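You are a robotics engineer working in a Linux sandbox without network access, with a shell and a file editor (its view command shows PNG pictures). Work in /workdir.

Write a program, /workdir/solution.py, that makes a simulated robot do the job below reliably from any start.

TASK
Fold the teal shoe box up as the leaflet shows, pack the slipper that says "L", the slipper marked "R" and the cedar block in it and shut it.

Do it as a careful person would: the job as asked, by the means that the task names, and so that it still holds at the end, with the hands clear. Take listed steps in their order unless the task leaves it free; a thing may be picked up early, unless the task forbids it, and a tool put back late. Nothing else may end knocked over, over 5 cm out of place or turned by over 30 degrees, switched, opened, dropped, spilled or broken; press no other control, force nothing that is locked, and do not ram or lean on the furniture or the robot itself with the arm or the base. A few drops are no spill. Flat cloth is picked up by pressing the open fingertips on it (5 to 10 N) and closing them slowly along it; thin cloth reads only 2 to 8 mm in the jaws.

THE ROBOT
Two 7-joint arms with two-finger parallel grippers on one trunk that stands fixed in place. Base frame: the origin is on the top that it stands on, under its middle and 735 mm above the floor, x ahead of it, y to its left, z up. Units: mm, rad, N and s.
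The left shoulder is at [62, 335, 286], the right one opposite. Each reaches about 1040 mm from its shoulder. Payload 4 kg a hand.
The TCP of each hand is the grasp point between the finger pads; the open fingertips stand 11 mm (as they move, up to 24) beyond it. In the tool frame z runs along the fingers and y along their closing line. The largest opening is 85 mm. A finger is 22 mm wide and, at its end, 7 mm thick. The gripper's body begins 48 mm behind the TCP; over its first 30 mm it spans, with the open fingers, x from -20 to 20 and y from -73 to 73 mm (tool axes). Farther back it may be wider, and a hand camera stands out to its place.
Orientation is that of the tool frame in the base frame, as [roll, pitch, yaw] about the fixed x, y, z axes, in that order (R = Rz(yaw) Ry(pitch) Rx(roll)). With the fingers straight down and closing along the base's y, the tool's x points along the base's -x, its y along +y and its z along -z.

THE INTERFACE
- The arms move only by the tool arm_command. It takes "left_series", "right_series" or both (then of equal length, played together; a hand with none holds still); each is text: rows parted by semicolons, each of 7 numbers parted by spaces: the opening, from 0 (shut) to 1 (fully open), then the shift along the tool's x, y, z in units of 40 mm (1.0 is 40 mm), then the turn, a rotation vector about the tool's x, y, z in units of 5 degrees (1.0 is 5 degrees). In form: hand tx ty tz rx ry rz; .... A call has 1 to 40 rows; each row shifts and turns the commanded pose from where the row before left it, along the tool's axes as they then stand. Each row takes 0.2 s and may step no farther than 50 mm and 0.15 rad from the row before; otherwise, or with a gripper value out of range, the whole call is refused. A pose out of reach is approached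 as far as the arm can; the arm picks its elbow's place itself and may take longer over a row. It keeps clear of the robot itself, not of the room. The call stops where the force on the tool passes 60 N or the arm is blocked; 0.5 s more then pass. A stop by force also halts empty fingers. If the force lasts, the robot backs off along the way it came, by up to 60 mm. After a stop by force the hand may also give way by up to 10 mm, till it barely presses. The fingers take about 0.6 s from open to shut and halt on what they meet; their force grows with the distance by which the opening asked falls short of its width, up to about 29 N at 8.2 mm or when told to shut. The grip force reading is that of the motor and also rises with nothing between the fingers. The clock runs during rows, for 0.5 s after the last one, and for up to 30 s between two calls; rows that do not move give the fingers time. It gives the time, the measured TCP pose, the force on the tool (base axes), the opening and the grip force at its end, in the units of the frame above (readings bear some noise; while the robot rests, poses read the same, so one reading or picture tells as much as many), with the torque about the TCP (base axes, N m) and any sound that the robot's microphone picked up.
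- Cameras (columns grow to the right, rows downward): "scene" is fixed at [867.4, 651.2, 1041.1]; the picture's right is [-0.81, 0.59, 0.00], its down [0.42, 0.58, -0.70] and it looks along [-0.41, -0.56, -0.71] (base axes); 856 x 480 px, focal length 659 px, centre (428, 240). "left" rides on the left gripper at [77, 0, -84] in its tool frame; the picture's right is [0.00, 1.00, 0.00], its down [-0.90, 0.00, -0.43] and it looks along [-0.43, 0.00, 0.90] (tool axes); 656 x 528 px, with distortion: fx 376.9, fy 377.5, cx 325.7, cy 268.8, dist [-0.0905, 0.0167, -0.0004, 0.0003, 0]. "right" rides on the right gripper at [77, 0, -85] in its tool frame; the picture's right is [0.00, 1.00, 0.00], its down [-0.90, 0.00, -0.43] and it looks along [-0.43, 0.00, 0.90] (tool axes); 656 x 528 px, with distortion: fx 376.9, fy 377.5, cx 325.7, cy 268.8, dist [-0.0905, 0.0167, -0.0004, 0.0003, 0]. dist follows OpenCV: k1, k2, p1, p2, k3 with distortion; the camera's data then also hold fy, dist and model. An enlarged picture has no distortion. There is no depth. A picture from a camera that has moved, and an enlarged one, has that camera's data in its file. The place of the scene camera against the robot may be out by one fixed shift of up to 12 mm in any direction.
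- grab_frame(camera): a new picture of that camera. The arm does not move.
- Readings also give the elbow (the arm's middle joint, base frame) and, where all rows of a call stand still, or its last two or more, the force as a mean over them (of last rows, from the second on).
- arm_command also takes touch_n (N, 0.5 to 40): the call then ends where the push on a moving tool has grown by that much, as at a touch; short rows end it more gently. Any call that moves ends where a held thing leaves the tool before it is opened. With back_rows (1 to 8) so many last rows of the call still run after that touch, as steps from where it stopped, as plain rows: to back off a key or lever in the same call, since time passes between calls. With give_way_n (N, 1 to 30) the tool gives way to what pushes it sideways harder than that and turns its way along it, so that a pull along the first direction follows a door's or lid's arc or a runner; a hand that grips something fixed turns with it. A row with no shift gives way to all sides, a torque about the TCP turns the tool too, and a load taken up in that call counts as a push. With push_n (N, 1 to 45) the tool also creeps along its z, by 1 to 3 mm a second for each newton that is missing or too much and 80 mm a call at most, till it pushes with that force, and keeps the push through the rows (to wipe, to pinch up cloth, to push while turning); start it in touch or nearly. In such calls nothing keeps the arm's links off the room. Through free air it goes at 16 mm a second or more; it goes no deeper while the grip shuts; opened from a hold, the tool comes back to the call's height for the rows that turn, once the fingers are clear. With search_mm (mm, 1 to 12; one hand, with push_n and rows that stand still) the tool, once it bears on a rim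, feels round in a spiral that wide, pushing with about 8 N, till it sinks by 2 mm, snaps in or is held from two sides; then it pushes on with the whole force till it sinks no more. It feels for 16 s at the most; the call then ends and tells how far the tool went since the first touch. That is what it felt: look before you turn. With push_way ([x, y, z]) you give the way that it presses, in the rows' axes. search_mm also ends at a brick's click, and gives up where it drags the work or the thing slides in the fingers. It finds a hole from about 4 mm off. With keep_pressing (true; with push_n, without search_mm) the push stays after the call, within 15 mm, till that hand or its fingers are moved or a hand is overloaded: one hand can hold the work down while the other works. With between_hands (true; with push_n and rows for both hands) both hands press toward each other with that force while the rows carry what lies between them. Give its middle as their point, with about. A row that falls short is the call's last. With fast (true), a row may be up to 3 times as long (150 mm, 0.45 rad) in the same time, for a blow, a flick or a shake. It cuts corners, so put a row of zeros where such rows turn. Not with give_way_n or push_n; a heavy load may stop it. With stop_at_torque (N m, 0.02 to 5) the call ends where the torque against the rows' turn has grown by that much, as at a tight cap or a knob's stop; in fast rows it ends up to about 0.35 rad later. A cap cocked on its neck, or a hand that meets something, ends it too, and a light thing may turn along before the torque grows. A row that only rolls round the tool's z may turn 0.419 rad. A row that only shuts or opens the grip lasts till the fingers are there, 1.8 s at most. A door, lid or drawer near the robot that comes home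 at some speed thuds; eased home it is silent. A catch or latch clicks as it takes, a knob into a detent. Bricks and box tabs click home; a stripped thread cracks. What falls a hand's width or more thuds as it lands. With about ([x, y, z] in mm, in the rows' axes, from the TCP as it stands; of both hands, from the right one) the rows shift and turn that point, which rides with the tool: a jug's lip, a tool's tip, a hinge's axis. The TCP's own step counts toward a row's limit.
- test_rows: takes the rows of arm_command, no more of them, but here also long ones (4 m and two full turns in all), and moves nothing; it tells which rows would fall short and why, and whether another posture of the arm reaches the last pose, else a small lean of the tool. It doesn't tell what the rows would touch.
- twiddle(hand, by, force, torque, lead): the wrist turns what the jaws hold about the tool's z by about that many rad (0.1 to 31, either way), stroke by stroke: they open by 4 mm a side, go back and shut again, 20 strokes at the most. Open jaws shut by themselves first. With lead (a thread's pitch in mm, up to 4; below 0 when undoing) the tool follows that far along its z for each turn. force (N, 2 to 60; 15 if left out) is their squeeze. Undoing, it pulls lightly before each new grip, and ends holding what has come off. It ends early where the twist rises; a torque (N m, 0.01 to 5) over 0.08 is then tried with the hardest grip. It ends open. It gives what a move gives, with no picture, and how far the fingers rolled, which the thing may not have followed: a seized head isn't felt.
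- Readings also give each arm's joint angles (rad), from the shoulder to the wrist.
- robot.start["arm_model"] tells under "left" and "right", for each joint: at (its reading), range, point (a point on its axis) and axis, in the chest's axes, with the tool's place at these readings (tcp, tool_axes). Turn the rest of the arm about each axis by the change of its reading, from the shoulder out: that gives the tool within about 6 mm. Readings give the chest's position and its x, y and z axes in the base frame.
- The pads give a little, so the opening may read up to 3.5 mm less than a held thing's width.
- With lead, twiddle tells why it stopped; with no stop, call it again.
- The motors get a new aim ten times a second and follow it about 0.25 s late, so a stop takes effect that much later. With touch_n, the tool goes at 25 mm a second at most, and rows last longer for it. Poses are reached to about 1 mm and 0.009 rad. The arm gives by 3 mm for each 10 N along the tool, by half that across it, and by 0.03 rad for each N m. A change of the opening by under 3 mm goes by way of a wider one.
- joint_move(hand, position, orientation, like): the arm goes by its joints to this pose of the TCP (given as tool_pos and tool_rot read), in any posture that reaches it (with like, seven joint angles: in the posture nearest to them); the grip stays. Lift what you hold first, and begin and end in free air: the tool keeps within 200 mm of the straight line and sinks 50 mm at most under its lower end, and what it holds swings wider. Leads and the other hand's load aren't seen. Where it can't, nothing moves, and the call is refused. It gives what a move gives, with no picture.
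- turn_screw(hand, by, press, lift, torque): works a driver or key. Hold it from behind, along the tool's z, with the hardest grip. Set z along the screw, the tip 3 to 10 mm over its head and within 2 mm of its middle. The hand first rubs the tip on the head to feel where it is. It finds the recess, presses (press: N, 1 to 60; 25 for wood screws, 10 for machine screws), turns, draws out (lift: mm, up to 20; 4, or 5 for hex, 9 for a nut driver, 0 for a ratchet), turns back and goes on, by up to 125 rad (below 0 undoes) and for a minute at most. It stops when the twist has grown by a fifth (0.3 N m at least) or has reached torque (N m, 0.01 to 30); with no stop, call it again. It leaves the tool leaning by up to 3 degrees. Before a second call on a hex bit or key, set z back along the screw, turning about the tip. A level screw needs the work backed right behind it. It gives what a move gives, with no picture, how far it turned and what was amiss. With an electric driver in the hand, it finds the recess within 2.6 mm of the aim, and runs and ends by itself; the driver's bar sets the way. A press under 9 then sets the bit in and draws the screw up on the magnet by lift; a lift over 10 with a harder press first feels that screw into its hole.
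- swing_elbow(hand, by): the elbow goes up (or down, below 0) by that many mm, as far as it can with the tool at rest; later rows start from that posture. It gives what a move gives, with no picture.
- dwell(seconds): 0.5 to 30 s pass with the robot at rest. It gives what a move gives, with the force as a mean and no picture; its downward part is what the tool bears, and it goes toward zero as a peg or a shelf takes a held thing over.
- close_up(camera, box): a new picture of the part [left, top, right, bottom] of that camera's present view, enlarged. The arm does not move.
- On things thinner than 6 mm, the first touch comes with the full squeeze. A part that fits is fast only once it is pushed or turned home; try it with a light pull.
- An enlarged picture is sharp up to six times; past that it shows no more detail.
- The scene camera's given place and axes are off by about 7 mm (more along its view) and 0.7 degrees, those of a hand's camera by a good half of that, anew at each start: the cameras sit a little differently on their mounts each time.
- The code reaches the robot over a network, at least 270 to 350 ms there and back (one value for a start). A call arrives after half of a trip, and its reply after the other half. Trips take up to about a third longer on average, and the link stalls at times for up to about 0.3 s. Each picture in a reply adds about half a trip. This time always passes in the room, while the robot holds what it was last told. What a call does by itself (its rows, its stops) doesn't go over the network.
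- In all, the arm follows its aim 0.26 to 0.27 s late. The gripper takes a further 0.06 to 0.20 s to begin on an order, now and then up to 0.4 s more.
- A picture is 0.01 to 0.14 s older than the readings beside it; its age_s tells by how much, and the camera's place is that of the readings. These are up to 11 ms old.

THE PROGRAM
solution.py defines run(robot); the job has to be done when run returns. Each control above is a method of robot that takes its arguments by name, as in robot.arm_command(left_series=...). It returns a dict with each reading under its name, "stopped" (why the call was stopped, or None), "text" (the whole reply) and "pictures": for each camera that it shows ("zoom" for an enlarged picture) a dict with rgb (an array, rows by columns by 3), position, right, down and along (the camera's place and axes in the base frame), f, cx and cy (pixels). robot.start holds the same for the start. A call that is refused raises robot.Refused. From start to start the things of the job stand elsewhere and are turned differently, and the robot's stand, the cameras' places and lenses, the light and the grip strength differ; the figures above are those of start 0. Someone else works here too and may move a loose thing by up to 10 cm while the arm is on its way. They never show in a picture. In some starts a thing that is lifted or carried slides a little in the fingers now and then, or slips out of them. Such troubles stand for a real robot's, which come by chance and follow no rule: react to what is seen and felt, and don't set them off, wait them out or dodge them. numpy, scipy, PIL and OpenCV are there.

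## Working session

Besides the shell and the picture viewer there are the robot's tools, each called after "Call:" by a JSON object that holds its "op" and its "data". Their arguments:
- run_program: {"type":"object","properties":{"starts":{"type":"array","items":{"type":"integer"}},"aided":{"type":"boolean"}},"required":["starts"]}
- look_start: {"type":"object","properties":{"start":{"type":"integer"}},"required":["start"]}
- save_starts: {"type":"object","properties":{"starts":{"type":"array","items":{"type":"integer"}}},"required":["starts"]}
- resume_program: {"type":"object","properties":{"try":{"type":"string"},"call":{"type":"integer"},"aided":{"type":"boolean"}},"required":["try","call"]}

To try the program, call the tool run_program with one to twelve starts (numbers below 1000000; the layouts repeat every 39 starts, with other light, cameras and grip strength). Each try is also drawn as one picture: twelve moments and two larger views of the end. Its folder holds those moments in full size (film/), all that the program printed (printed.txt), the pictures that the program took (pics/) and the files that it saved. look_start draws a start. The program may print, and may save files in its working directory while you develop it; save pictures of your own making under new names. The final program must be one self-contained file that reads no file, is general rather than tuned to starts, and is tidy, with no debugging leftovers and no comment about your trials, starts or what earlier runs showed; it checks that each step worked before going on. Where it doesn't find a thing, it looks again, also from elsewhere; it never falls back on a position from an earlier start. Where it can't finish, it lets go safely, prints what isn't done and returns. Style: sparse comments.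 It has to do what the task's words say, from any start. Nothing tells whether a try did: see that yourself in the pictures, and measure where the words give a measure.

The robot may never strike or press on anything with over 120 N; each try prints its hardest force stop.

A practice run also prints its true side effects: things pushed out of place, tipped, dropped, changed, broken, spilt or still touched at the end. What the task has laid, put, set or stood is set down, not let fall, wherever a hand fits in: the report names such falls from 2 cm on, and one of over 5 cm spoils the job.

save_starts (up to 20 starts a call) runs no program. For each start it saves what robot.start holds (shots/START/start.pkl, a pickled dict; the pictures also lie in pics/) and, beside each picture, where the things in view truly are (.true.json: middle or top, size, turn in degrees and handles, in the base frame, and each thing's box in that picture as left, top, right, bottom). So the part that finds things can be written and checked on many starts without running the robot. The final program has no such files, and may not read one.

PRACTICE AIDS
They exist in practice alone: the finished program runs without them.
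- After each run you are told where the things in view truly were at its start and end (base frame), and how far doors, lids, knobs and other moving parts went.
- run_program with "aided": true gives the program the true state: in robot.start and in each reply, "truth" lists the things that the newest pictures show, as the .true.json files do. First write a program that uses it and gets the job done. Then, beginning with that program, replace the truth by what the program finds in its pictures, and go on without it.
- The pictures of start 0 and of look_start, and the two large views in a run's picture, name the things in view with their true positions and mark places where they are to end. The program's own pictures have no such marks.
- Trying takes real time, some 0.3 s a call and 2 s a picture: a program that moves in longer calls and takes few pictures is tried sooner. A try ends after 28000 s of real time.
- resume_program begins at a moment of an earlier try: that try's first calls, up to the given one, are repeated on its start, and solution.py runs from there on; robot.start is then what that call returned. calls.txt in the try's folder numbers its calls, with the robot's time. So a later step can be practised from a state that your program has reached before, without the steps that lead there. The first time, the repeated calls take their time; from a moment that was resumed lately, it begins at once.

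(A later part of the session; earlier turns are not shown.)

```bash
cd /workdir && cat src/e_plan.py src/f_bench.py
```

```text
# ---------------------------------------------------------------- planning

Choice = namedtuple('Choice', 'hand key strokes posture merit balls')
Way = namedtuple('Way', 'poses by_rows room balls')
GOOD, FAIR = 0.2, 0.12


class Role(dict):
    """What one hand has to do: lists of strokes, any of which would serve, the preferred ones first."""

    def __init__(self, ways=(), hands=HANDS):
        super().__init__(ways)
        self.hands = hands

    @cached_property
    def sketches(self):
        return {key: sketch(sum(strokes, [])) for key, strokes in self.items()}


class Planner:
    """Shares out roles between the hands and brings the hands to where their roles begin."""

    def __init__(self, rig):
        self.rig = rig
        self.span = (0, 0)
        self.widen(COLUMNS, 110)
        for hand in HANDS:
            self.widen(rig.balls(hand), 45)

    def widen(self, points, margin):
        """The arms keep within the width of the room that is known to be free."""
        self.span = min(self.span[0], points[:, 1].min() - margin), max(self.span[1], points[:, 1].max() + margin)

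    def room(self, balls, obstacles):
        return min(clearance(balls, obstacles), (balls[..., 1] - balls[..., 3]).min() - self.span[0] + 15,
                   self.span[1] + 15 - (balls[..., 1] + balls[..., 3]).max())

    def options(self, hand, role, place, obstacles):
        arm = self.rig.arm[hand]
        paths = {key: place(poses) for key, poses in role.sketches.items()}
        ranked = [(rank, key) for rank, key in enumerate(role) if hand in role.hands and arm.in_reach(paths[key])]
        if not ranked:
            return []
        found = []
        for (rank, key), posture, slack, balls in zip(ranked, *arm.postures([paths[key] for _, key in ranked])):
            merit = min(slack, self.room(balls[:, :BULKY], obstacles) / 80, 1.5 * GOOD)
            merit -= 0.05 * rank / len(role) + 0.004 * np.abs(posture - self.rig.joints[hand]).max()
            found.append(Choice(hand, key, role[key], posture, merit, balls))
        return sorted(found, key=lambda choice: -choice.merit)

    def cast(self, variants, place, obstacles=FIXTURES, hands=HANDS):
        """The best merit among the variants (of one role or two), with a choice for each role."""
        best = (-9, None)
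        for roles, hand in itertools.product(variants, hands):
            firsts = self.options(hand, roles[0], place, obstacles)
            if not firsts or firsts[0].merit < best[0]:
                continue
            if len(roles) == 1:
                best = (firsts[0].merit, firsts[:1])
                continue
            for a, b in itertools.product(firsts, self.options(other(hand), roles[1], place, obstacles)):
                bonus = 0.05 * (a.merit + b.merit - 0.5)
                if min(a.merit, b.merit) + bonus > best[0]:
                    merit = min(a.merit, b.merit, (clearance(a.balls, b.balls) - 6) / 80) + bonus
                    best = max(best, (merit, [a, b]), key=lambda found: found[0])
        return best

    def route(self, hand, a, b, posture, bulge):
        """A way between two poses on which the wrist winds as it must to end in that posture."""
        q = self.rig.joints[hand]
        n = int(max(np.abs(posture - q).max() / 0.4, np.linalg.norm(b.p - a.p) / 130, np.linalg.norm(bulge) / 40)) + 1
        t = np.arange(1, n)[:, None] / n
        tools = self.rig.arm[hand].forward(q + (posture - q) * t)[1]
        return [a] + [Pose(p, R, b.gap) for p, R in zip(a.p + (b.p - a.p) * t + bulge * sin(180 * t), tools)] + [b]

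    def way(self, choice, place, obstacles, partner):
        """The lowest clear way to the choice's first pose, by rows if these leave the arm fit for its strokes."""
        hand, path = choice.hand, place(sketch(sum(choice.strokes, [])))
        arm, here, start = self.rig.arm[hand], self.rig.aim[hand], self.rig.joints[hand]
        around = np.vstack([obstacles, self.rig.balls(other(hand))])
        enough = min(20, self.room(self.rig.balls(hand), around), self.room(choice.balls[0], obstacles)) - 3
        ways, outward = [], EY * np.sign(arm.shoulder[1])
        for height, bulge in ((0, 0 * EX), (240, 0 * EX), (330, 0 * EX), (240, 110 * EX), (240, 90 * outward), (330, 180 * EX)):
            up, over = above(here, height), above(path[0], height)
            poses = self.route(hand, up, over, choice.posture, bulge) + path[:1]
            (slack,), (balls,), q = arm.follow(start[None], [densify([here] + poses, 45, 0.3)])
            (later,), (working,), _ = arm.follow(q, [path])
            merit = min(later, self.room(working[:, :BULKY], np.vstack([FIXTURES, partner])) / 80)
            if slack > 0 and merit > min(FAIR, choice.merit - 0.05):
                ways.append(Way(poses, True, self.room(balls, around) - enough, balls))
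                if ways[-1].room >= 0:
                    return ways[-1]
        for height in (330, 240):
            up, over = above(here, height), above(path[0], height)
            ends = arm.inverse(np.array([start, choice.posture]), np.array([up.p, over.p]), np.array([up.R, over.R]), 8)[0]
            balls = arm.balls(np.vstack([np.linspace(*ends, 14), choice.posture]))
            ways.append(Way([up, over, path[0]], False, min(0, self.room(balls, around) - enough) - 8, balls))
        return max(ways, key=lambda way: way.room)

    def travel(self, choice, way):
        rig, hand = self.rig, choice.hand
        up, over, there = way.poses[0], way.poses[-2], way.poses[-1]
        if way.by_rows:
            rig.move(hand, *way.poses, step=48, swing=0.148)
        else:
            rig.move(hand, up, step=48)
            if rig.jump(hand, over, choice.posture) or rig.jump(hand, there, choice.posture):
                rig.move(hand, there, step=48)

    def arrive(self, choice, pose):
        rig, hand = self.rig, choice.hand
        near = steps_between(rig.pose[hand], pose, 6, 0.05) == 1
        if (not near or hand in rig.unsure) and not rig.jump(hand, pose, rig.joints[hand] if near else choice.posture) and not near:
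            raise Failed(f'the {hand} hand cannot get to its place')
        if abs(rig.pose[hand].gap - pose.gap) > 3:
            rig.grip(pose.gap, hand)

    def park(self, hand, obstacles):
        y = self.rig.arm[hand].shoulder[1]
        role = Role({(x, dy, camera): [[tip_at(vec(x, y + np.sign(y) * dy, 340), attitude(camera), self.rig.aim[hand].gap)]]
                     for dy in (150, 40) for x in (400,) for camera in (0, 90, -90)})
        self.enter(self.cast([[role]], WORLD, obstacles, [hand])[1], WORLD, obstacles, busy=True)

    def enter(self, choices, place, obstacles, busy=False):
        """Brings the hands to their first poses; a hand that is not busy makes way if need be."""
        def way(choice):
            partner = [c.balls.reshape(-1, 4) for c in choices if c is not choice] or [FIXTURES]
            return self.way(choice, place, obstacles, self.rig.balls(other(choice.hand)) if busy else partner[0])

        if not choices:
            raise Failed('it is out of reach')
        idle = other(choices[0].hand)
        if len(choices) == 1 and not busy and clearance(choices[0].balls, self.rig.balls(idle)) < 50:
            self.park(idle, obstacles)
        ways = {choice.hand: way(choice) for choice in choices}
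        if (len(ways) == 2 and all(w.by_rows and w.room >= 0 for w in ways.values())
                and clearance(*(w.balls for w in ways.values())) > 15):
            self.rig.play({hand: densify([self.rig.aim[hand]] + w.poses, 47, 0.145)[1:] for hand, w in ways.items()}, 48, 0.148)
        else:
            first, *rest = sorted(choices, key=lambda choice: -ways[choice.hand].room)
            if not busy and clearance(ways[first.hand].balls[1:], self.rig.balls(other(first.hand))) < 15:
                self.park(other(first.hand), obstacles)
            for choice in [first] + rest:
                self.travel(choice, way(choice))
        for choice in choices:
            self.arrive(choice, place(choice.strokes[0][0]))


# ---------------------------------------------------------------- the bench

THINGS = {'slipper L': SLIPPER, 'slipper R': SLIPPER, 'cedar block': BLOCK}
BOARD = 8.0


def looks(target, distance, bearings, leans):
    """Poses that put the target in the open part of the hand's picture."""
    sight = vec(77, 0, -85) + distance * vec(-sin(18), 0, cos(18))
    attitudes = {(side, lean): attitude(side, lean, side) for side in bearings for lean in leans}
    return Role({key: [[Pose(target - R @ sight, R, STROKE)]] for key, R in attitudes.items()})


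def front_pinches(ys, low=34, gap=50):
    poses = {(y, camera): tip_at(vec(HALF_DEPTH, y, low), attitude(camera), gap) for y in ys for camera in (90, -90)}
    return Role({key: [[raised(pose, 150)], [pose]] for key, pose in poses.items()})


def oblong(x0, x1, y):
    return at_height(mirrored([(x1, y), (x0, y)]), 0)


class Bench:
    """What is known of the box, the things and the table, and the moves that all steps share."""

    def __init__(self, robot):
        self.rig = Rig(robot)
        self.eyes, self.planner = Eyes(self.rig), Planner(self.rig)
        self.box, self.angles = None, {}
        self.things, self.packed, self.board, self.edge = {}, [], None, None

    def faces(self, angles=(), place=None):
        return (place or self.box)(outlines({**self.angles, **dict(angles)}))

    def card(self):
        return scatter(outlines(self.angles))

    def obstacles(self):
        points = [scatter(place(THINGS[name].faces)) for name, place in self.things.items()]
        points += [self.box(self.card())] if self.box else []
        return np.vstack([FIXTURES] + [np.c_[p, np.full(len(p), 8)] for p in points])

    def off_board(self, points):
        place, half = self.board
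        return (np.abs(place.local(np.array(points))[:, :2]) - half).max(1).min()

    # Moving

    def enter(self, variants, place, hands=HANDS, busy=False, clear=False):
        obstacles = self.obstacles() if clear else FIXTURES
        if busy:
            obstacles = np.vstack([obstacles, self.rig.balls(other(hands[0]))])
        merit, choices = self.planner.cast(variants, place, obstacles, hands)
        self.planner.enter(choices if merit > -0.25 else None, place, self.obstacles(), busy)
        return choices

    def stage(self, variants):
        """Brings the hands over the box and makes sure that it still stands where it did."""
        for _ in range(3):
            choices, before = self.enter(variants, self.box), self.box
            views = [self.eyes.view(choice.hand, self.box.c) for choice in choices]
            place, _, share = self.refined(views, self.box)
            if share > 0.5 and place.apart(before) < 12:
                return choices
            self.inspect()
            if self.box.apart(before) < 8:
                break
        return self.enter(variants, self.box)

    def do(self, choices, stroke, step=30, swing=0.13):
        stopped = self.rig.play({choice.hand: self.box(choice.strokes[stroke]) for choice in choices}, step, swing)
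        if stopped:
            raise Failed(stopped)

    def lower(self, choices, stroke=1, above_all=HEIGHT + 15):
        """Runs a stroke that ends among things, feeling its way for the last part."""
        rig = self.rig
        paths = {c.hand: densify([rig.aim[c.hand]] + self.box(c.strokes[stroke]), 12, 0.1) for c in choices}
        free = min(sum(tip_of(pose)[2] > above_all for pose in path[:-1]) for path in paths.values())
        if free > 1:
            rig.play({hand: path[:free][::-3][::-1] for hand, path in paths.items()})
        if rig.play({hand: path[free:] for hand, path in paths.items()}, touch_n=8):
            raise Failed('a hand met something on its way down')

    def pinch(self, *hands):
        if self.rig.grip(0, *hands) < 1.2:
            raise Failed('the fingers missed the card')

    def release(self, hand, gap=45, height=150):
        self.rig.grip(gap, hand)
        self.rig.move(hand, raised(self.rig.aim[hand], height))

    def withdraw(self):
        """Sets down what the hands hold, lets go and takes them out of the work."""
        rig = self.rig
        for hand in HANDS:
            if rig.aim[hand].gap == 0 and rig.pose[hand].gap > 15:
                rig.move(hand, raised(rig.aim[hand], 4), touch_n=3, carrying=True)
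            if rig.pose[hand].gap > 1:
                rig.grip(min(STROKE, rig.pose[hand].gap + 20), hand)
            out = drawn_back(rig.aim[hand], 50 if rig.tip(hand)[2] < 250 else 0)
            rig.move(hand, out, above(out, 170), step=20)

    def shift(self, places):
        """Slides the box through these places, by its front wall."""
        choice, = self.stage([[self.hauling(places)]])
        path = [place(moved(choice.strokes[1][0], gap=0)) for place in places]
        self.lower([choice])
        self.pinch(choice.hand)
        self.rig.move(choice.hand, *path, step=20, swing=0.08, carrying=True)
        self.box = places[-1]
        self.release(choice.hand, 36)
        self.inspect()

    def hauling(self, places):
        role = front_pinches((35, -35), *((52, 36) if self.packed else (34, 50)))
        return Role({key: strokes + [[self.box.local(place(strokes[1][0])) for place in places]]
                     for key, strokes in role.items()})

    def feel_edge(self):
        """Feels how far ahead the table reaches, as far as that matters."""
        card = self.box(self.card())
        self.edge = self.box.c[0] + 20
        for x in range(440, int(self.edge), -26):
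            bare = [vec(x, y, 0) for y in sorted(range(-600, 600, 50), key=abs)]
            bare = [point for point in bare if min(cdist([point[:2]], card[:, :2]).min(), self.off_board([point])) > 45]
            role = Role({(point[1], camera): [[tip_at(point + EZ * z, attitude(camera))] for z in (120, 15, -5)]
                         for point in bare for camera in (90, -90)})
            if self.planner.cast([[role]], WORLD)[0] < 0:
                continue
            choice, = self.enter([[role]], WORLD)
            over, near, below = sum(choice.strokes, [])
            self.rig.move(choice.hand, near)
            touched = self.rig.move(choice.hand, below, touch_n=5) or self.rig.force[choice.hand][2] > 5
            self.rig.move(choice.hand, over)
            if touched:
                self.edge = x - 7
                return

    # Looking

    def look(self, hands, target, distance, bearings=range(0, 360, 45)):
        choice, = self.enter([[looks(target, distance, bearings, (0, 15, 30))]], WORLD, hands, clear=True)
        return self.eyes.view(choice.hand, target)

    def roam(self, hints):
        """Views from above: of the hinted points first, then of the whole table."""
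        for target in [*hints, *(vec(280, y, 0) for y in (300, -300, 0, 550))]:
            try:
                yield self.look(HANDS, target, 420)
            except Failed:
                continue

    def find_blank(self):
        first = [self.eyes.view(camera, vec(300, self.rig.pose[camera].p[1], 0)) for camera in HANDS]
        first.append(self.eyes.view('scene', vec(300, 0, 0)))
        for view in itertools.chain([None], self.roam([])):
            first += [view] if view else []
            (score, place), = spot(first, BLANK, 1, 8)
            if score > 0.3:
                break
        else:
            raise Failed('the blank is not to be seen')
        self.planner.widen(place.c[None], 440)
        views, middle = [], np.maximum(place(vec(-50, 0, 0)), (240, -np.inf, 0))
        for hand in HANDS:
            side = bearing(middle - self.rig.arm[hand].shoulder)
            for way in (-90, 90):
                views.append(self.look([hand], middle, 470, [side + way * k for k in (1, 0.7, 1.3, 0.4, 1.6)]))
        self.box, share = self.eyes.calibrate(views, spot(views, BLANK, 1, 8)[0][1])
        if share < 0.6:
            raise Failed('the blank does not look as the leaflet shows it')
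        return first + views

    def sightings(self, view, shape, middle=(300, 0), size=(450, 900)):
        """The places of all things of that shape that are plain to see in the view."""
        found = []
        for score, rough in spot([view], shape, 3, 3, middle, size):
            if score > 0.5:
                z = BOARD if self.board is None or self.off_board([rough.c]) < 0 else 0
                values, share = fit([view], shape.colour, lambda v, z=z: Place(*v, z)(shape.faces),
                                    vec(*rough.c[:2], rough.angle), vec(10, 10, 10))
                if share > 0.55:
                    found.append(Place(*values, z))
        return found

    def find_things(self, glimpses=()):
        """Finds the things that are not packed yet; of two slippers, the L has the lesser letter."""
        glimpses = glimpses or [self.eyes.view('scene', self.box.c)]
        rough = sorted((hit for view in glimpses for shape in (SLIPPER, BLOCK) for hit in spot([view], shape, 1, 5)),
                       key=lambda hit: -hit[0])
        hints = []
        for point in [place.c for place in self.things.values()] + [place.c for score, place in rough if score > 0.5]:
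            hints += [point] * all(np.linalg.norm(point - hint) > 120 for hint in hints)
        wanted, found = [name for name in THINGS if name not in self.packed], {}
        for view in self.roam(hints):
            for shape in (SLIPPER, BLOCK):
                for place in self.sightings(view, shape):
                    letter = place(np.array([(x, y, 5) for x in range(-68, -40) for y in range(-10, 11)]))
                    known = found.setdefault(shape.colour, [])
                    if not self.holds(place) and all(np.linalg.norm(place.c - seen.c) > 30 for _, seen in known):
                        known.append((np.mean(view.sample(view.light, letter) > 0.6), place))
            names = {colour: [name for name in wanted if THINGS[name].colour == colour] for colour in ('black', 'cedar')}
            if all(len(found.get(colour, [])) >= len(names[colour]) for colour in names):
                self.things = {name: place for colour in found
                               for name, (_, place) in zip(names[colour], sorted(found[colour], key=lambda hit: hit[0]))}
                return
        raise Failed('not all things to be packed are to be seen')

    def holds(self, place):
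        x, y, _ = np.abs(self.box.local(place.c))
        return self.angles.get('back', 0) > 80 and x < HALF_DEPTH and y < HALF_WIDTH

    def survey(self):
        self.find_things(self.find_blank())
        points = np.vstack([scatter(place(THINGS[name].faces)) for name, place in self.things.items()])
        middle, size, angle = cv2.minAreaRect(np.float32(points[:, :2]))
        self.board = Place(*middle, angle), 0.62 * vec(*size)
        self.planner.widen(points, 100)

    def refined(self, views, place):
        names = list(self.angles)

        def model(values):
            return self.faces(zip(names, values[3:]), Place(*values[:3]))

        guess = vec(*place.c[:2], place.angle, *self.angles.values())
        values, share = fit(views, 'teal', model, guess, vec(8, 8, 3, *[4] * len(names)))
        return Place(*values[:3]), dict(zip(names, values[3:])), share

    def sought(self, views):
        """The place near the known one where the box best covers what shows its colour."""
        def worth(values):
            return support(views, 'teal', Place(*values)(faces))

        faces, found = outlines(self.angles), []
        for twist in (0, -35, 35):
            values = vec(*self.box.c[:2], self.box.angle + twist)
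            for size in (40, 40, 40, 20, 20, 10, 10, 5, 5):
                values = max((values + size * vec(x, y, a / 3) for x, y, a in itertools.product((0, -1, 1), repeat=3)), key=worth)
            found.append(values)
        return Place(*max(found, key=worth))

    def inspect(self, doubts=()):
        """Looks at the box from both sides; of each doubt's sets of crease angles (the expected one first) it takes the likeliest."""
        tall = self.angles.get('back', 0) > 60
        target, leans = (vec(-40, 0, 110), (25, 15, 5)) if tall else (vec(0, 0, 20), (12, 4))
        for attempt in range(3):
            bearings = ((65, 80, 50, 35, 100) if tall else (105, 90, 120, 45, 20))[attempt:]
            self.enter([[looks(target, 435, [s * b for b in bearings], leans) for s in SIDES]], self.box, clear=True)
            views = [self.eyes.view(hand, self.box(target)) for hand in HANDS]
            for lost in (False, True):
                place = self.sought(views + [self.eyes.view('scene', self.box.c)]) if lost else self.box
                for options in list(doubts) * 2:
                    worth = [support(views, 'teal', self.faces(option, place)) for option in options]
                    self.angles.update(options[0 if worth[0] > max(worth) - 150 else np.argmax(worth)])
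                place, angles, share = self.refined(views, place)
                if share > 0.7 - 0.1 * attempt:
                    self.box, self.angles = place, angles
                    return views
        raise Failed('the box does not look as it should')
```

```bash
cd /workdir && sed -n 1,330p src/g_steps.py
```

```text
# ---------------------------------------------------------------- the steps

FLAT_GROUND = scatter([oblong(-150, 150, 205), oblong(-85, 85, 275), oblong(-20, 20, 295), oblong(-365, -150, 165)])
CREASED_GROUND = scatter([oblong(-80, 80, 186), oblong(-20, 20, 208), oblong(-365, -80, 165)])
GENTLY = 7.5
BACK_CREASE, HINGE = vec(-HALF_DEPTH, 0, CARD / 2), vec(-80, 0, 74.3)


def face(point, out, flip=0, lean=0):
    """Shut fingers that stand beyond the point, at the bearing out, and touch it with their flat side."""
    return tip_at(point + turn(EZ, out) @ EX * 11 + EZ * 6.5 * abs(sin(lean)), attitude(out + flip, lean, 0))


def edge_arc(crease, length, angles, lap, bite=3):
    """Where fingers go that follow a panel's edge, biting into it and reaching below it by lap."""
    return [(crease + (length - bite) * cos(a) + 1.5 * sin(a), length * sin(a) - lap) for a in angles]


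def back_arc(crease, radius, angles):
    """Where fingers go that push on a panel's outer side."""
    return [(crease + radius * cos(a) + 1.5 * sin(a), 1.5 + radius * sin(a) - 1.5 * cos(a)) for a in angles]


def lid_axes(rise):
    """Along the lid and out of its inner side, when it has risen so far from lying behind the box."""
    return vec(-cos(rise), 0, sin(rise)), vec(sin(rise), 0, cos(rise))


def either(name, angles):
    return [{name: angle} for angle in angles]


class Step:
    """A part of the job. Its phases list the roles it needs, ground is the room it takes, rests must be over the table."""
    name, rests, ground, tries = '', oblong(30, 30, 0), FLAT_GROUND, 4

    def __init__(self, bench):
        self.bench, self.rig, self.tried = bench, bench.rig, 0

    def angle(self, name):
        return self.bench.angles.get(name, 0)

    def room(self, place, card):
        bench, ground = self.bench, place(self.ground)
        solid = place(np.vstack([self.ground[self.ground[:, 0] > -140], card[card[:, 2] > 20]]))
        return min(bench.edge - place(self.rests)[:, 0].max(), bench.off_board(ground),
                   clearance(np.c_[solid, np.full(len(solid), 10)], FIXTURES),
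                   ground[:, 1].min() - bench.planner.span[0], bench.planner.span[1] - ground[:, 1].max())

    def merit(self, place):
        room = self.room(place, self.bench.card())
        merit = 1 if room >= 0 else room / 100
        for variants in self.needs(place):
            if merit > -0.2:
                merit = min(merit, self.bench.planner.cast(variants, place)[0])
        return merit

    def needs(self, place):
        return self.phases

    def doubts(self):
        return []

    def review(self):
        self.bench.inspect(self.doubts())


class FrontWall(Step):
    name = 'front wall'

    @cached_property
    def phases(self):
        def prying(s):
            def at(y, points, flip):
                return [face(vec(x, s * y, z), 0, flip) for x, z in points]

            return Role({flip: [
                at(-30, [(154, 150)], flip), at(-30, [(154, 6)], flip), at(-30, [(156, 38), (156, 6)], flip),
                at(-30, edge_arc(74, 73, range(18, 70, 8), 18, 1.5), flip) + at(45, back_arc(74, 52, (90, 110, 130)), flip),
                at(45, back_arc(74, 52, (145, 155, 165, 172)), flip),
                at(45, back_arc(74, 52, (150, 120, 95, 70)) + [(100, 150)], flip)] for flip in (0, 180)})

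        def holding(s):
            poses = {(camera, lean): tip_at(vec(-30, -(62 + abs(lean)) * s, 9 + 11 * abs(sin(lean))), attitude(camera, lean, camera))
                     for lean in (0, 15, -15, 28, -28) for camera in range(0, 360, 45 if lean else 90)}
            return Role({key: [[raised(pose, 150)], [pose]] for key, pose in poses.items()})

        return [[[prying(s), holding(s)] for s in SIDES]]

    def act(self):
        bench, rig = self.bench, self.rig
        worker, holder = bench.stage(self.phases[0])
        bench.lower([worker, holder], above_all=45)
        rig.push(holder.hand, -EZ, 30, keep=True)
        if self.angle('front') < 13:
            self.pry(worker.hand)
            bench.do([worker], 2, 12)
        bench.do([worker], 3, 7)
        bench.do([worker], 4, 4)
        rig.move(worker.hand, moved(rig.aim[worker.hand], -EZ * np.clip(rig.tip(worker.hand)[2] - 11.5, 0, 10)), step=2)
        bench.do([worker], 5, 20)
        rig.move(holder.hand, raised(rig.aim[holder.hand], 150))

    def pry(self, hand):
        """Presses against the wall's edge at table height and lifts it by friction."""
        rig, out = self.rig, self.bench.box.R[:, 0]
        rig.move(hand, raised(rig.aim[hand], -0.5 if self.tried % 2 else -2.5), step=4)
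        rig.push(hand, -out, 12)
        rig.push(hand, -out, 12, [moved(rig.aim[hand], HEIGHT * (out * (cos(a) - 1) + EZ * sin(a))) for a in np.arange(0, 40, 1.5)])

    def doubts(self):
        return [either('front', range(0, 100, 8))] + [either(('front ear', s), range(-60, 20, 10)) for s in SIDES]

    def done(self):
        return self.angle('front') > 87 - 2 * self.tried


class Paired(Step):
    """A step for both sides at once, whose forces cancel; for one side alone the other hand holds the box."""

    @cached_property
    def phases(self):
        return [[[self.role(s) for s in SIDES]]]

    def act(self):
        bench = self.bench
        left = [s for s in SIDES if not self.side_done(s)]
        choices = bench.stage(self.phases[0] if left[1:] else [[self.role(left[0]), front_pinches([-35 * left[0]], 14)]])
        workers, holders = choices[:len(left)], choices[len(left):]
        for holder in holders:
            bench.lower([holder])
            bench.pinch(holder.hand)
        bench.lower(workers, above_all=45)
        for stroke, step in enumerate(self.speeds, 2):
            bench.do(workers, stroke, step)
        for holder in holders:
            bench.release(holder.hand)

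    def done(self):
        return all(self.side_done(s) for s in SIDES)


class BackEars(Paired):
    name, speeds = 'back ears', (3, 15, 5, 7, 25)

    def role(self, s):
        strokes = [[(184, 150)], [(184, 5)],
                   [(184, -2), (171, -2)] + edge_arc(101, 70, (8, 16, 24, 32, 38), 1.5, 0), [(179, 30), (179, 1)],
                   [(171, 1)] + edge_arc(102, 70, (18, 26, 34, 42), 11, 0),
                   back_arc(105, 46, (68, 90, 115, 135, 150, 165, 172)), back_arc(105, 46, (150, 120, 85)) + [(125, 150)]]
        return Role({lean: [[face(vec(-104, s * y, z), 90 * s, 0, lean) for y, z in stroke] for stroke in strokes]
                     for lean in (0, 12, 22)})

    def doubts(self):
        return [either(('back ear', s), range(88, -1, -11)) for s in SIDES]

    def side_done(self, s):
        return self.angle(('back ear', s)) > 70


class FrontEar(Step):
    name = 'front ears'

    def __init__(self, bench, side):
        super().__init__(bench)
        self.side = side

    @cached_property
    def phases(self):
        s = self.side

        def on(camera, angles, z=28):
            return [tip_at(vec(HALF_DEPTH, EAR_CREASE * s, z) + 45 * vec(-sin(a), s * cos(a), 0)
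                           + vec(cos(a), s * sin(a), 0) * (1.5 + 12 * (abs(cos(a)) + abs(sin(a)))), attitude(camera))
                    for a in angles]

        sweeping = Role({camera: [on(camera, [-80], 150), on(camera, [-80]), on(camera, (-55, -30, 0, 30, 60, 90, 120, 145, 168)),
                                  on(camera, (145, 115, 80)) + on(camera, [80], 150)] for camera in (90 * s, 0, 180)})
        return [[[sweeping, front_pinches([-70 * s], 11)]]]

    def act(self):
        bench = self.bench
        worker, holder = bench.stage(self.phases[0])
        bench.lower([worker, holder])
        bench.pinch(holder.hand)
        if bench.edge - self.rig.tip(holder.hand)[0] > 15:
            self.rig.push(holder.hand, -EZ, 20, keep=True)
        bench.do([worker], 2, 10)
        bench.do([worker], 3, 20)
        bench.release(holder.hand, 50)

    def doubts(self):
        return [either(('front ear', self.side), (87, 60, 45, 30, 15, 0, -20, -40))]

    def done(self):
        return self.angle(('front ear', self.side)) > 72


class InnerWalls(Paired):
    name, rests, speeds = 'inner side walls', oblong(20, 20, 280), (4, 3, 15, 6, 10, 20)

    def role(self, s):
        strokes = [[(270, 150)], [(270, 5)], [(269, -2), (257, -2)], edge_arc(186, 74, range(0, 49, 8), 1.5),
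                   [(255, 40), (264, 15), (264, 0)], [(256, 0)] + [edge_arc(185, 75, [a], 24 - a / 5)[0] for a in range(20, 91, 10)],
                   edge_arc(184, 54, (110, 130, 145, 160, 172), 0), [(140, 30), (165, 55), (200, 60), (200, 150)]]
        return Role({flip: [[face(vec(0, s * y, z), 90 * s, flip) for y, z in stroke] for stroke in strokes] for flip in (0, 180)})

    def doubts(self):
        return [[{('top', s): a / 2, ('inner', s): a / 2} for a in range(90, -1, -10)] for s in SIDES]

    def side_done(self, s):
        return self.angle(('top', s)) + self.angle(('inner', s)) > 72


class OuterWalls(Step):
    """Bends the outer side walls up just so far that a finger fits under them."""
    name, ground = 'outer side walls', CREASED_GROUND

    def needs(self, place):
        def role(s):
            def at(a, gap):
                R = attitude(0, -a / 4, 90 * s)
                return Pose(vec(0, s * (HALF_WIDTH + 76 * cos(a)), 1.5 + 69 * sin(a)) - R[:, 2] * 66, R, gap)

            now = self.angle(('outer', s))
            bends = np.linspace(now, 36 if now > 9 else 42 + 4 * self.tried, 7)
            return Role({0: [[raised(at(now, 60), 160)], [at(now, 60)], [at(a, 0) for a in bends],
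                             [at(30, 0), at(18, 0)], [raised(at(18, 60), 160)]]})

        return [[[role(s) for s in SIDES]]]

    def act(self):
        bench = self.bench
        choices = bench.stage(self.needs(bench.box)[0])
        bench.lower(choices)
        bench.pinch(*HANDS)
        bench.do(choices, 2, 6)
        bench.do(choices, 3, 10)
        self.rig.grip(60, *HANDS)
        bench.do(choices, 4)

    def doubts(self):
        return [[{('outer', s): a, ('top', s): b / 2, ('inner', s): b / 2} for a in (15, 7, 0, 23) for b in (78, 90, 66)]
                for s in SIDES]

    def done(self):
        return min(self.angle(('outer', s)) for s in SIDES) > 9


def on_side(s, y, z, tilt, gap, lean=15):
    """A hand astride a side wall, placed by the tip of its outer finger."""
    R = turn(EY, lean) @ attitude(0, tilt, 90 * s)
    return tip_at(vec(0, s * y, z), R, gap, (0, np.sign(R[1, 1] * s) * gap / 2, 0))


class Walls(Step):
    """Raises the back wall by its ears, then rolls each side wall over the ears till its tabs click home."""
    name, rests, ground = 'back and side walls', oblong(0, 0, 60), CREASED_GROUND

    @staticmethod
    def swing(s, start, end, lean):
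        R = attitude(0, lean, 0)
        grasp = Pose(BACK_CREASE + turn(EY, start) @ vec(-42, EAR_CREASE * s, 48) - 10 * R[:, 2], R, 40)
        return [[raised(grasp, 190)], [grasp], [swung(moved(grasp, gap=0), BACK_CREASE, a) for a in np.linspace(0, end - start, 6)]]

    def raising(self):
        start = self.angle('back')
        if start > 35:
            s = min(SIDES, key=lambda s: self.angle(('outer', s)))
            return [[Role({lean: self.swing(s, start, 92, start + lean) for lean in (-70, -77, -62)}, [hand_at(s)])]]
        return [[Role({(a, b): self.swing(s, start, 35, a) + self.swing(s, 65, 91, b)
                       for b in (-5, -12, 3) for a in (-10, -20, 0)}, [hand_at(s)]),
                 Role({lean: self.swing(-s, 32, 66, lean) for lean in (-10, -20, -2)})] for s in SIDES]

    @staticmethod
    def rolling(s, start=0):
        def strokes(ahead):
            def at(y, z, tilt, gap, lean=ahead):
                return on_side(s, y, z, tilt, gap, lean)

            arc = [(108 + 65 * cos(a) + 2 * sin(a), 65 * sin(a) - 3, 40 - a / 18) for a in np.linspace(max(20, start), 90, 8)]
            y, z, _ = arc[0]
            return [[at(y + 56, 140, 30, 85)], [at(y + 52, z + 51, 33, 85), at(y + 22, z - 13, 40, 85)],
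                    [at(y + 5, z - 13, 40, 85)] + [at(*values, 85) for values in arc],
                    [at(110, 62, 35, gap) for gap in (77, 70, 62, 56)]
                    + [at(110, 54, 25, 54), at(110, 45, 12, 52), at(110, 36, 0, 50, 12), at(115, 23, -8, 48, 15)],
                    [at(115 - 5 * t, 23 - t, 8 * t - 8, 48 - 42 * t, 15) for t in np.linspace(0, 1, 13)] + [at(105, 22, 0, 0, 15)] * 2]

        return Role({ahead: strokes(ahead) for ahead in (0, 10, 18)}, [hand_at(s)])

    @cached_property
    def phases(self):
        return [self.raising(), [[self.rolling(1)]], [[self.rolling(-1)]]]

    def room(self, place, card):
        """The lid must not lie under the robot's feet, which would hold it down."""
        return min(super().room(place, card), cdist(place(card)[:, :2], FEET).min() - FOOT_RADIUS)

    def standing(self):
        return [s for s in SIDES if self.angle(('outer', s)) > 80]

    def act(self):
        bench, rig, standing = self.bench, self.rig, self.standing()
        if standing:
            s = standing[self.tried % len(standing)]
            holder, = bench.stage([[Role({0: [[on_side(s, 123, z, 0, 36)] for z in (160, 22)]}, [hand_at(s)])]])
            bench.lower([holder])
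        else:
            s = -self.raise_back()
            self.roll(s)
        self.seat(s, 4 if standing[1:] else 2)
        if not standing[1:]:
            rig.push(hand_at(s), -EZ, 15, keep=True)
            if not standing:
                self.leave_ear(hand_at(-s))
            self.roll(-s)
            self.seat(-s, rig.clicks + 2)
        rig.grip(40, *HANDS)
        rig.play({hand: [above(rig.aim[hand], 170)] for hand in HANDS})

    def raise_back(self):
        """The hands take turns on the ears; returns the side on which the wall is left held up."""
        bench, rig = self.bench, self.rig
        a, *rest = bench.stage(self.raising())
        for k, (choice, stroke) in enumerate([(a, 0), (rest[0], 0), (a, 3)] if rest else [(a, 0)]):
            if stroke:
                bench.do([choice], stroke, 45)
            bench.lower([choice], stroke + 1, HEIGHT + 35)
            bench.pinch(choice.hand)
            if k:
```

```bash
cd /workdir && sed -n 331,600p src/g_steps.py; cat src/h_main.py
```

```text
                self.leave_ear(other(choice.hand))
            bench.do([choice], stroke + 2, 30, 0.06)
        rig.push(a.hand, -EZ, 15, keep=True)
        bench.angles['back'] = 88
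        return SIDES[HANDS.index(a.hand)]

    def leave_ear(self, hand):
        self.rig.grip(35, hand)
        out = moved(drawn_back(self.rig.aim[hand], 65), 30 * EZ)
        self.rig.move(hand, out, above(out, 170))

    def roll(self, s):
        bench, rig, hand = self.bench, self.rig, hand_at(s)
        choice, = bench.enter([[self.rolling(s, self.angle(('outer', s)))]], bench.box, [hand], busy=True)
        bench.lower([choice])
        for stroke, step in enumerate((6, 5, 3), 2):
            bench.do([choice], stroke, step, 0.07)
        if not 7 < rig.pose[hand].gap < 13:
            raise Failed('the side wall did not fold over the ears')
        bench.angles.update({(name, s): 90 for name in ('outer', 'top', 'inner', 'front ear', 'back ear')})

    def seat(self, s, clicks):
        """Bears on the wall with the palm while the fingers guide its tabs over their slots."""
        def at(z, gap):
            return self.bench.box(on_side(s, 105 + gap / 2, z, 0, gap))

        rig, hand = self.rig, hand_at(s)
        for gap, low in ((9, -6), (13, 5), (8, -7), (10, -3)):
            rig.move(hand, *[at(18, 14)] * 2, *[at(16, gap)] * 3, step=3)
            rig.move(hand, *[at(low, gap)] * 2, step=2)
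            if rig.clicks < clicks:
                rig.move(hand, *(at(low, max(0, gap - 3.1 * k)) for k in (1, 1, 2, 2, 3, 3, 3)))
            if rig.clicks >= clicks:
                break
        rig.move(hand, at(-6, GENTLY), at(12, GENTLY), step=4)

    def doubts(self):
        sides = [[{('outer', s): a, ('top', s): b / 2, ('inner', s): b / 2}
                  for a, b in [(90, 180), *itertools.product(range(10, 75, 10), range(60, 140, 15))]] for s in SIDES]
        return [either('back', range(85, 0, -6))] + lid_doubts(range(-12, 13, 6)) + sides

    def done(self):
        return len(self.standing()) == 2 and self.angle('back') > 75 and (self.rig.clicks >= 4 or self.tried > 2)


def side_pinches(s):
    return Role({(x, camera): [[tip_at(vec(x, 105 * s, z), attitude(camera), 36)] for z in (160, 54)]
                 for x in (20, 45) for camera in (0, 180)}, [hand_at(s)])


def lid_doubts(lids=range(-75, 30, 6)):
    return [[{'lid': lid, 'flap': flap} for lid in lids for flap in (0, 30, 60)], either('flap', range(-10, 75, 7)),
            *(either(('wing', s), (0, -15, 15, 30, 45, 60)) for s in SIDES)]


class Pack(Step):
    """Lays a thing in the box: the slippers head to toe, the block on the heel of the first."""
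    rests, ground, tries = oblong(42, 42, 0), scatter([oblong(-100, 100, 165)]), 6
    ROWS = {'slipper L': (-31, 10, 18), 'slipper R': (25, 10, -14), 'cedar block': (-24, 11, 12)}

    def __init__(self, bench, name, toes):
        super().__init__(bench)
        self.name, self.shape, self.toes = name, THINGS[name], toes
        self.hold, self.width = (vec(32, 0, 11), 61) if self.shape is SLIPPER else (vec(0, 0, 4), 30)

    def spots(self):
        """Where along its row the thing may lie, and which way it then points."""
        if not self.toes:
            return [(0, 90), (0, -90)]
        return [(0, -90 * self.toes[0])] if self.shape is SLIPPER else [(-42 * self.toes[0], a) for a in (90, -90)]

    def role(self, place):
        source, (x, z, roll), role = self.bench.things[self.name], self.ROWS[self.name], Role()
        for lean, camera, (y, yaw) in itertools.product((0, 15, -15, 28, -28), (0, 180), self.spots()):
            grasp = tip_at(self.hold + EZ * 11 * abs(sin(lean)), attitude(camera, lean, 0), self.width)
            R = turn(EY, roll) @ turn(EZ, yaw)
            pick, put = place.local(source(moved(grasp, gap=STROKE))), Pose(R @ grasp.p + vec(x, y, z), R @ grasp.R, 0)
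            beside = tip_at(vec(35, np.clip(pick.p[1], -270, 270), 125), put.R)
            role[lean, camera, yaw] = [[drawn_back(pick, 150)], [pick], [raised(moved(pick, gap=0), 125)],
                                       [beside, tip_at(vec(20, put.p[1], 125), put.R), raised(put, 110)],
                                       [moved(put, -8 * EZ)], [drawn_back(put, 60), raised(drawn_back(put, 60), 170)]]
        return role

    def needs(self, place):
        return [[[self.role(place)]]]

    def act(self):
        bench, rig = self.bench, self.rig
        choice, = bench.enter(self.needs(bench.box)[0], bench.box)
        hand, known = choice.hand, bench.things[self.name]
        seen = bench.sightings(bench.eyes.view(hand, known.c), self.shape, known.c[:2], (150, 150))
        seen += [Place(*p.c[:2], p.angle + 180, p.c[2]) for p in seen if self.shape is BLOCK]
        if not seen or min(map(known.apart, seen)) > 40:
            raise Failed('it is not where it was')
        bench.things[self.name] = min(seen, key=known.apart)
        choice = choice._replace(strokes=self.role(bench.box)[choice.key])
        bench.lower([choice], above_all=60)
        if not 0.4 * self.width < rig.grip(0, hand) < self.width + 12:
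            raise Failed('the fingers missed it')
        if rig.move(hand, *bench.box(choice.strokes[2] + choice.strokes[3]), step=30, carrying=True) or rig.pose[hand].gap < 10:
            raise Failed('it slipped out of the fingers')
        rig.move(hand, *bench.box(choice.strokes[4]), step=10, touch_n=3, carrying=True)
        if rig.tip(hand)[2] > HEIGHT - 8 and rig.pose[hand].gap > 10:
            raise Failed('it does not go into the box')
        rig.grip(min(STROKE, rig.pose[hand].gap + 9), hand)
        rig.move(hand, *(moved(pose, gap=rig.aim[hand].gap) for pose in bench.box(choice.strokes[5])))
        self.toes.append(int(np.sign(choice.key[2])))
        bench.packed.append(self.name)
        del bench.things[self.name]

    def review(self):
        self.bench.inspect()
        if not self.done():
            self.bench.find_things()

    def done(self):
        return self.name in self.bench.packed


class LidStep(Step):
    rests, ground = oblong(50, 50, 0), scatter([oblong(-90, 90, 125)])

    @property
    def rise(self):
        return self.angle('back') + self.angle('lid')


class Flap(LidStep):
    """Bends the tuck flap over and leaves the lid standing upright."""
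    name = 'tuck flap'

    def needs(self, place):
        rise, bend = self.rise, self.angle('flap')
        low, high = min(rise, 64), min(100 + max(0, 80 - rise) * (0.25 + 0.5 * self.tried), 120)
        over = 70 + 6 * self.tried if bend < 24 else 10 if bend > 46 else bend

        def bending(s):
            def at(rise, lean, camera, gap=0, far=58):
                R = attitude(camera, lean, 0)
                return Pose(HINGE + LID_DEPTH * lid_axes(rise)[0] + 40 * s * EY - far * R[:, 2], R, gap)

            def strokes(lean, camera):
                def arc(a, b):
                    return [at(*values, camera) for values in np.linspace(a, b, 6)]

                grasp = at(rise - 0.12 * (90 - rise - bend + lean), lean, camera, STROKE)
                bent, upright = (low, over + low - 90), (high, high - 55)
                return [[drawn_back(grasp, 70)], [grasp], arc((rise, lean), bent), arc(bent, upright) + arc(upright, (88, 33)),
                        [at(88, 33, camera, 40, 120)]]

            along = max(rise + bend - 90, -15)
            return Role({(lean, camera): strokes(lean, camera) for lean in (along, max(along, 0)) for camera in (90 * s, -90 * s)})

        return [[[bending(s), side_pinches(-s)] for s in SIDES]]

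    def act(self):
        bench = self.bench
        worker, holder = bench.stage(self.needs(bench.box)[0])
        bench.lower([holder])
        self.rig.grip(GENTLY, holder.hand)
        bench.do([worker], 1, 20)
        bench.pinch(worker.hand)
        bench.do([worker], 2, 20, 0.1)
        bench.do([worker], 3, 15, 0.1)
        self.rig.grip(40, worker.hand)
        bench.do([worker], 4)
        bench.angles.update({'lid': 0, 'flap': 33})
        bench.release(holder.hand, 36, 160)

    def doubts(self):
        return lid_doubts()

    def done(self):
        return 74 < self.rise < 100 and 22 < self.angle('flap') < 48


class Shut(LidStep):
    """Steers the wings into the box, then the flap, and presses the lid home."""
    name, AJAR = 'shutting the lid', 135

    def steering(self, s, rise):
        def at(rise, bend, gap=0):
            along, inward = lid_axes(rise)
            wing = s * EY * cos(bend) + inward * sin(bend)
            z, x = -(along * cos(13) + wing * sin(13)), wing * cos(13) - along * sin(13)
            return Pose(HINGE + s * WING_CREASE * EY + 113 * along + 51 * wing - 12 * z, np.array([x, np.cross(z, x), z]).T, gap)

        bend = self.angle(('wing', s))
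        grasp, end = at(rise, bend, 50), at(self.AJAR, 91)
        out = drawn_back(end, 30).p
        leave = [Pose(out + vec(0, s * y, z), turn(EY, a) @ end.R, 16) for y, z, a in ((0, 0, -6), (80, 10, -15), (80, 110, -45))]
        return Role({0: [[drawn_back(grasp, 50)], [grasp], [at(rise, a) for a in np.linspace(bend, 94, 6)],
                         [at(a, 94) for a in np.linspace(rise, self.AJAR, 8)] + [end], leave]})

    def tucking(self, s):
        def strokes(lean, camera):
            def at(rise, bend, far=40):
                along, inward = lid_axes(rise)
                point = HINGE + 25 * s * EY + along * (LID_DEPTH + far * cos(bend) + 1.5 * sin(bend))
                return tip_at(point + inward * (far * sin(bend) - 1.5 * cos(bend)), R, 60, (0, np.sign(R[0, 1]) * 30, 0))

            R = attitude(camera, lean, 0)
            end, top = at(164, 110, 34), tip_at(vec(42, 0, 160), attitude(camera))
            return [[raised(at(self.AJAR, 33), 260)], [at(self.AJAR, 36)],
                    [at(*values) for values in np.linspace((self.AJAR + 2, 33), (145, 118), 6)] + [at(152, 118), at(158, 118, 37), end],
                    [moved(end, vec(12, 0, 5), STROKE), moved(end, vec(20, 0, 75), STROKE), moved(top, gap=STROKE)] + [top] * 4
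                    + [raised(top, 125)], [raised(top, 72)]]

        return Role({(lean, camera): strokes(lean, camera) for lean in (20, 12) for camera in (90 * s, -90 * s)})

    @staticmethod
    def backing(s):
        role = Role()
        for side, lean, camera in itertools.product((0, 20, -20, 32, -32), (-10, 0), (90, -90)):
            R = turn(EX, -side) @ attitude(camera, lean, 0)
            pose = tip_at(vec(-108, 25 * s + 20 * R[1, 2], 55), R)
            role[side, lean, camera] = [[raised(pose, 220)], [pose], [moved(pose, 18 * EX)], [pose, raised(pose, 200)]]
        return role

    def needs(self, place):
        rise = self.rise if 70 < self.rise < 110 else 85
        return [[[self.steering(s, rise) for s in SIDES]], self.tucks]

    @cached_property
    def tucks(self):
        return [[self.tucking(s), self.backing(s)] for s in SIDES]

    def act(self):
        bench, rig = self.bench, self.rig
        wings = bench.stage(self.needs(bench.box)[0])
        bench.do(wings, 1, 20)
        bench.pinch(*HANDS)
        bench.do(wings, 2, 15, 0.12)
        bench.do(wings, 3, 10, 0.06)
        bench.angles.update({'lid': self.AJAR - self.angle('back'), ('wing', 1): 90, ('wing', -1): 90})
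        casts = [bench.planner.cast([roles], bench.box, hands=[wing.hand]) for roles, wing in zip(self.tucks, wings)]
        tucker, backer = max(casts, key=lambda cast: cast[0])[1]
        for choice in (tucker, backer):
            rig.grip(16, choice.hand)
            bench.do([wing for wing in wings if wing.hand == choice.hand], 4)
            bench.planner.enter([choice], bench.box, bench.obstacles(), busy=True)
            bench.do([choice], 1, 15)
        bench.do([backer], 2, 8)
        bench.do([tucker], 2, 5)
        bench.do([tucker], 3, 15)
        rig.move(tucker.hand, *bench.box(tucker.strokes[4]), step=4, touch_n=12)
        if rig.tip(tucker.hand)[2] > HEIGHT + 12:
            raise Failed('the lid does not go down')
        rig.push(tucker.hand, -EZ, 15)
        rig.move(tucker.hand, raised(rig.aim[tucker.hand], 200))
        bench.do([backer], 3)
        bench.angles.update({'lid': 92, 'flap': 88})

    def doubts(self):
        return [either('lid', range(93, -60, -6)), either('flap', range(88, 0, -12)),
                *(either(('wing', s), range(90, -1, -15)) for s in SIDES)]

    def done(self):
        return self.rise > 168 and min(self.angle(name) for name in ('flap', ('wing', 1), ('wing', -1))) > 75


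# ---------------------------------------------------------------- the job

def places_for(bench, step):
    """Places with room for the step, well spread, the handiest first."""
    def remoteness(values):
        x, y, angle = values
        return np.linalg.norm(vec(x - 345, y / 3, 2 * angle)) + 3 * max(0, x + 50 - bench.edge)

    card, given = bench.card(), []
    for values in sorted(itertools.product(range(280, 401, 10), range(-330, 200, 15), range(-30, 31, 5)), key=remoteness):
        place = Place(*values)
        if all(place.apart(earlier) > 24 for earlier in given) and step.room(place, card) >= 3:
            given.append(place)
            yield place


def make_room(bench, steps):
    """Slides the box, if need be, to a place that suits the first of the steps and as many after it as may be."""
    now, card = steps[0].merit(bench.box), bench.card()
    if now >= FAIR:
        return
    best, way = (now + 0.03, 0), None
    for place in itertools.islice(places_for(bench, steps[0]), 60):
        score = (min(steps[0].merit(place), GOOD), 0)
        if score[0] == GOOD:
            score = (GOOD, len(list(itertools.takewhile(lambda step: step.merit(place) >= FAIR + 0.03, steps[1:]))))
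        if score > best:
            vias = (place, Place(*place.c[:2], bench.box.angle), Place(*bench.box.c[:2], place.angle))
            ways = [[a.toward(b, t) for a, b in ((bench.box, via), (via, place)) if a is not b for t in (0.25, 0.5, 0.75, 1)]
                    for via in vias]
            ways.sort(key=lambda way: -min(15, *(bench.off_board(stop(card[card[:, 2] < 45])) for stop in way)))
            if bench.planner.cast([[bench.hauling(ways[0])]], bench.box)[0] > 0:
                best, way = score, ways[0]
        if best == (GOOD, len(steps) - 1):
            break
    if way:
        bench.shift(way)


def carry_out(bench, steps, movable=True):
    for k, step in enumerate(steps):
        while not step.done():
            if step.tried == step.tries:
                raise Failed(step.name)
            try:
                if movable:
                    make_room(bench, steps[k:])
                step.act()
            except Failed as trouble:
                print(f'{step.name}: {trouble}')
                bench.withdraw()
            step.tried += 1
            step.review()


def run(robot):
    bench, toes = Bench(robot), []
    front = [FrontWall(bench)]
    tray = [BackEars(bench), *(FrontEar(bench, s) for s in SIDES), InnerWalls(bench), OuterWalls(bench), Walls(bench)]
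    lid = [*(Pack(bench, name, toes) for name in THINGS), Flap(bench), Shut(bench)]
    try:
        bench.survey()
        carry_out(bench, front, movable=False)
        bench.feel_edge()
        carry_out(bench, tray)
        carry_out(bench, lid)
        print('The box is folded, packed and shut.')
    except (Failed, robot.Refused) as trouble:
        bench.withdraw()
        left = dict.fromkeys(step.name for step in front + tray + lid if not step.done())
        print(f'Stopped at: {trouble}. Not done: {", ".join(left)}.')
```

```bash
cd /workdir; cat mk.py F.sh L.sh T.sh; wc -l dev/*
```

```text
"""mk.py [RUN CALL] [extra.py...]: builds the development solution.py; mk.py final: the plain one."""
import sys,glob,pickle,os
os.chdir('/workdir'); a=sys.argv[1:]
src=''.join(open(f).read() for f in sorted(glob.glob('src/*.py')))
if a[:1]!=['final']:
    extra=[x for x in a if x.endswith('.py')]; a=[x for x in a if x not in extra]; res=None
    if a:
        d=glob.glob(f'runs/{int(a[0]):03d}_*')[0]; S=pickle.load(open(d+'/snaps.pkl','rb')); res=(int(a[1]),S[int(a[1])]); print(d)
    src+=f'\nRESUME = {res!r}\n'+open('dev/wrap.py').read()+''.join(open(x).read() for x in extra)
open('solution.py','w').write(src); compile(src,'s','exec')
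cd /workdir; python3 fake.py "$@" | sed 's/err0.[0-9] //; s/ p[0-9]* j/ j/; s/ | c[0-9]*//; s/ [0-9]*s cpu/ cpu/; s/ [a-zA-Z]\{2\}0\.[23][0-9]//g; s/ [a-zA-Z]\{2\}0\.1[5-9]//g; s/ edge433//; s/ {[0-9] w[^}]*}//' | cut -c1-330
# L.sh n : logs of the last n runs
for d in $(ls -d /workdir/runs/* | sort -V | tail -${1:-1}); do echo "--- $(basename $d)"; cut -c1-260 $d/log.txt; done
# T.sh run start from to
d=$(ls -d /workdir/runs/*$1_start$2); awk -v a=$3 -v b=$4 '/^[0-9]/{n=$1} n>=a && n<=b && !/^==/' $d/trace.txt | sed 's/  */ /g; s/\[ /[/g; s/arm_c //; s/enter,enter/enter/; s/^\([0-9]*\) [0-9]*s /\1 /; s/; the commanded pose.*//; s/the force on the tool changed by as much as was asked/touch/' | cut -c1-200
  136 dev/base.py
   31 dev/e1.py
   17 dev/e2.py
   24 dev/e3.py
   22 dev/e4.py
   37 dev/e5.py
    7 dev/e6.py
    6 dev/e7.py
    2 dev/e8.py
    8 dev/e9.py
   30 dev/kin.py
   75 dev/lab.py
  225 dev/ops.py
  215 dev/ops2.py
  237 dev/ops_old.py
    1 dev/start0.py
  129 dev/wrap.py
 1202 total
```

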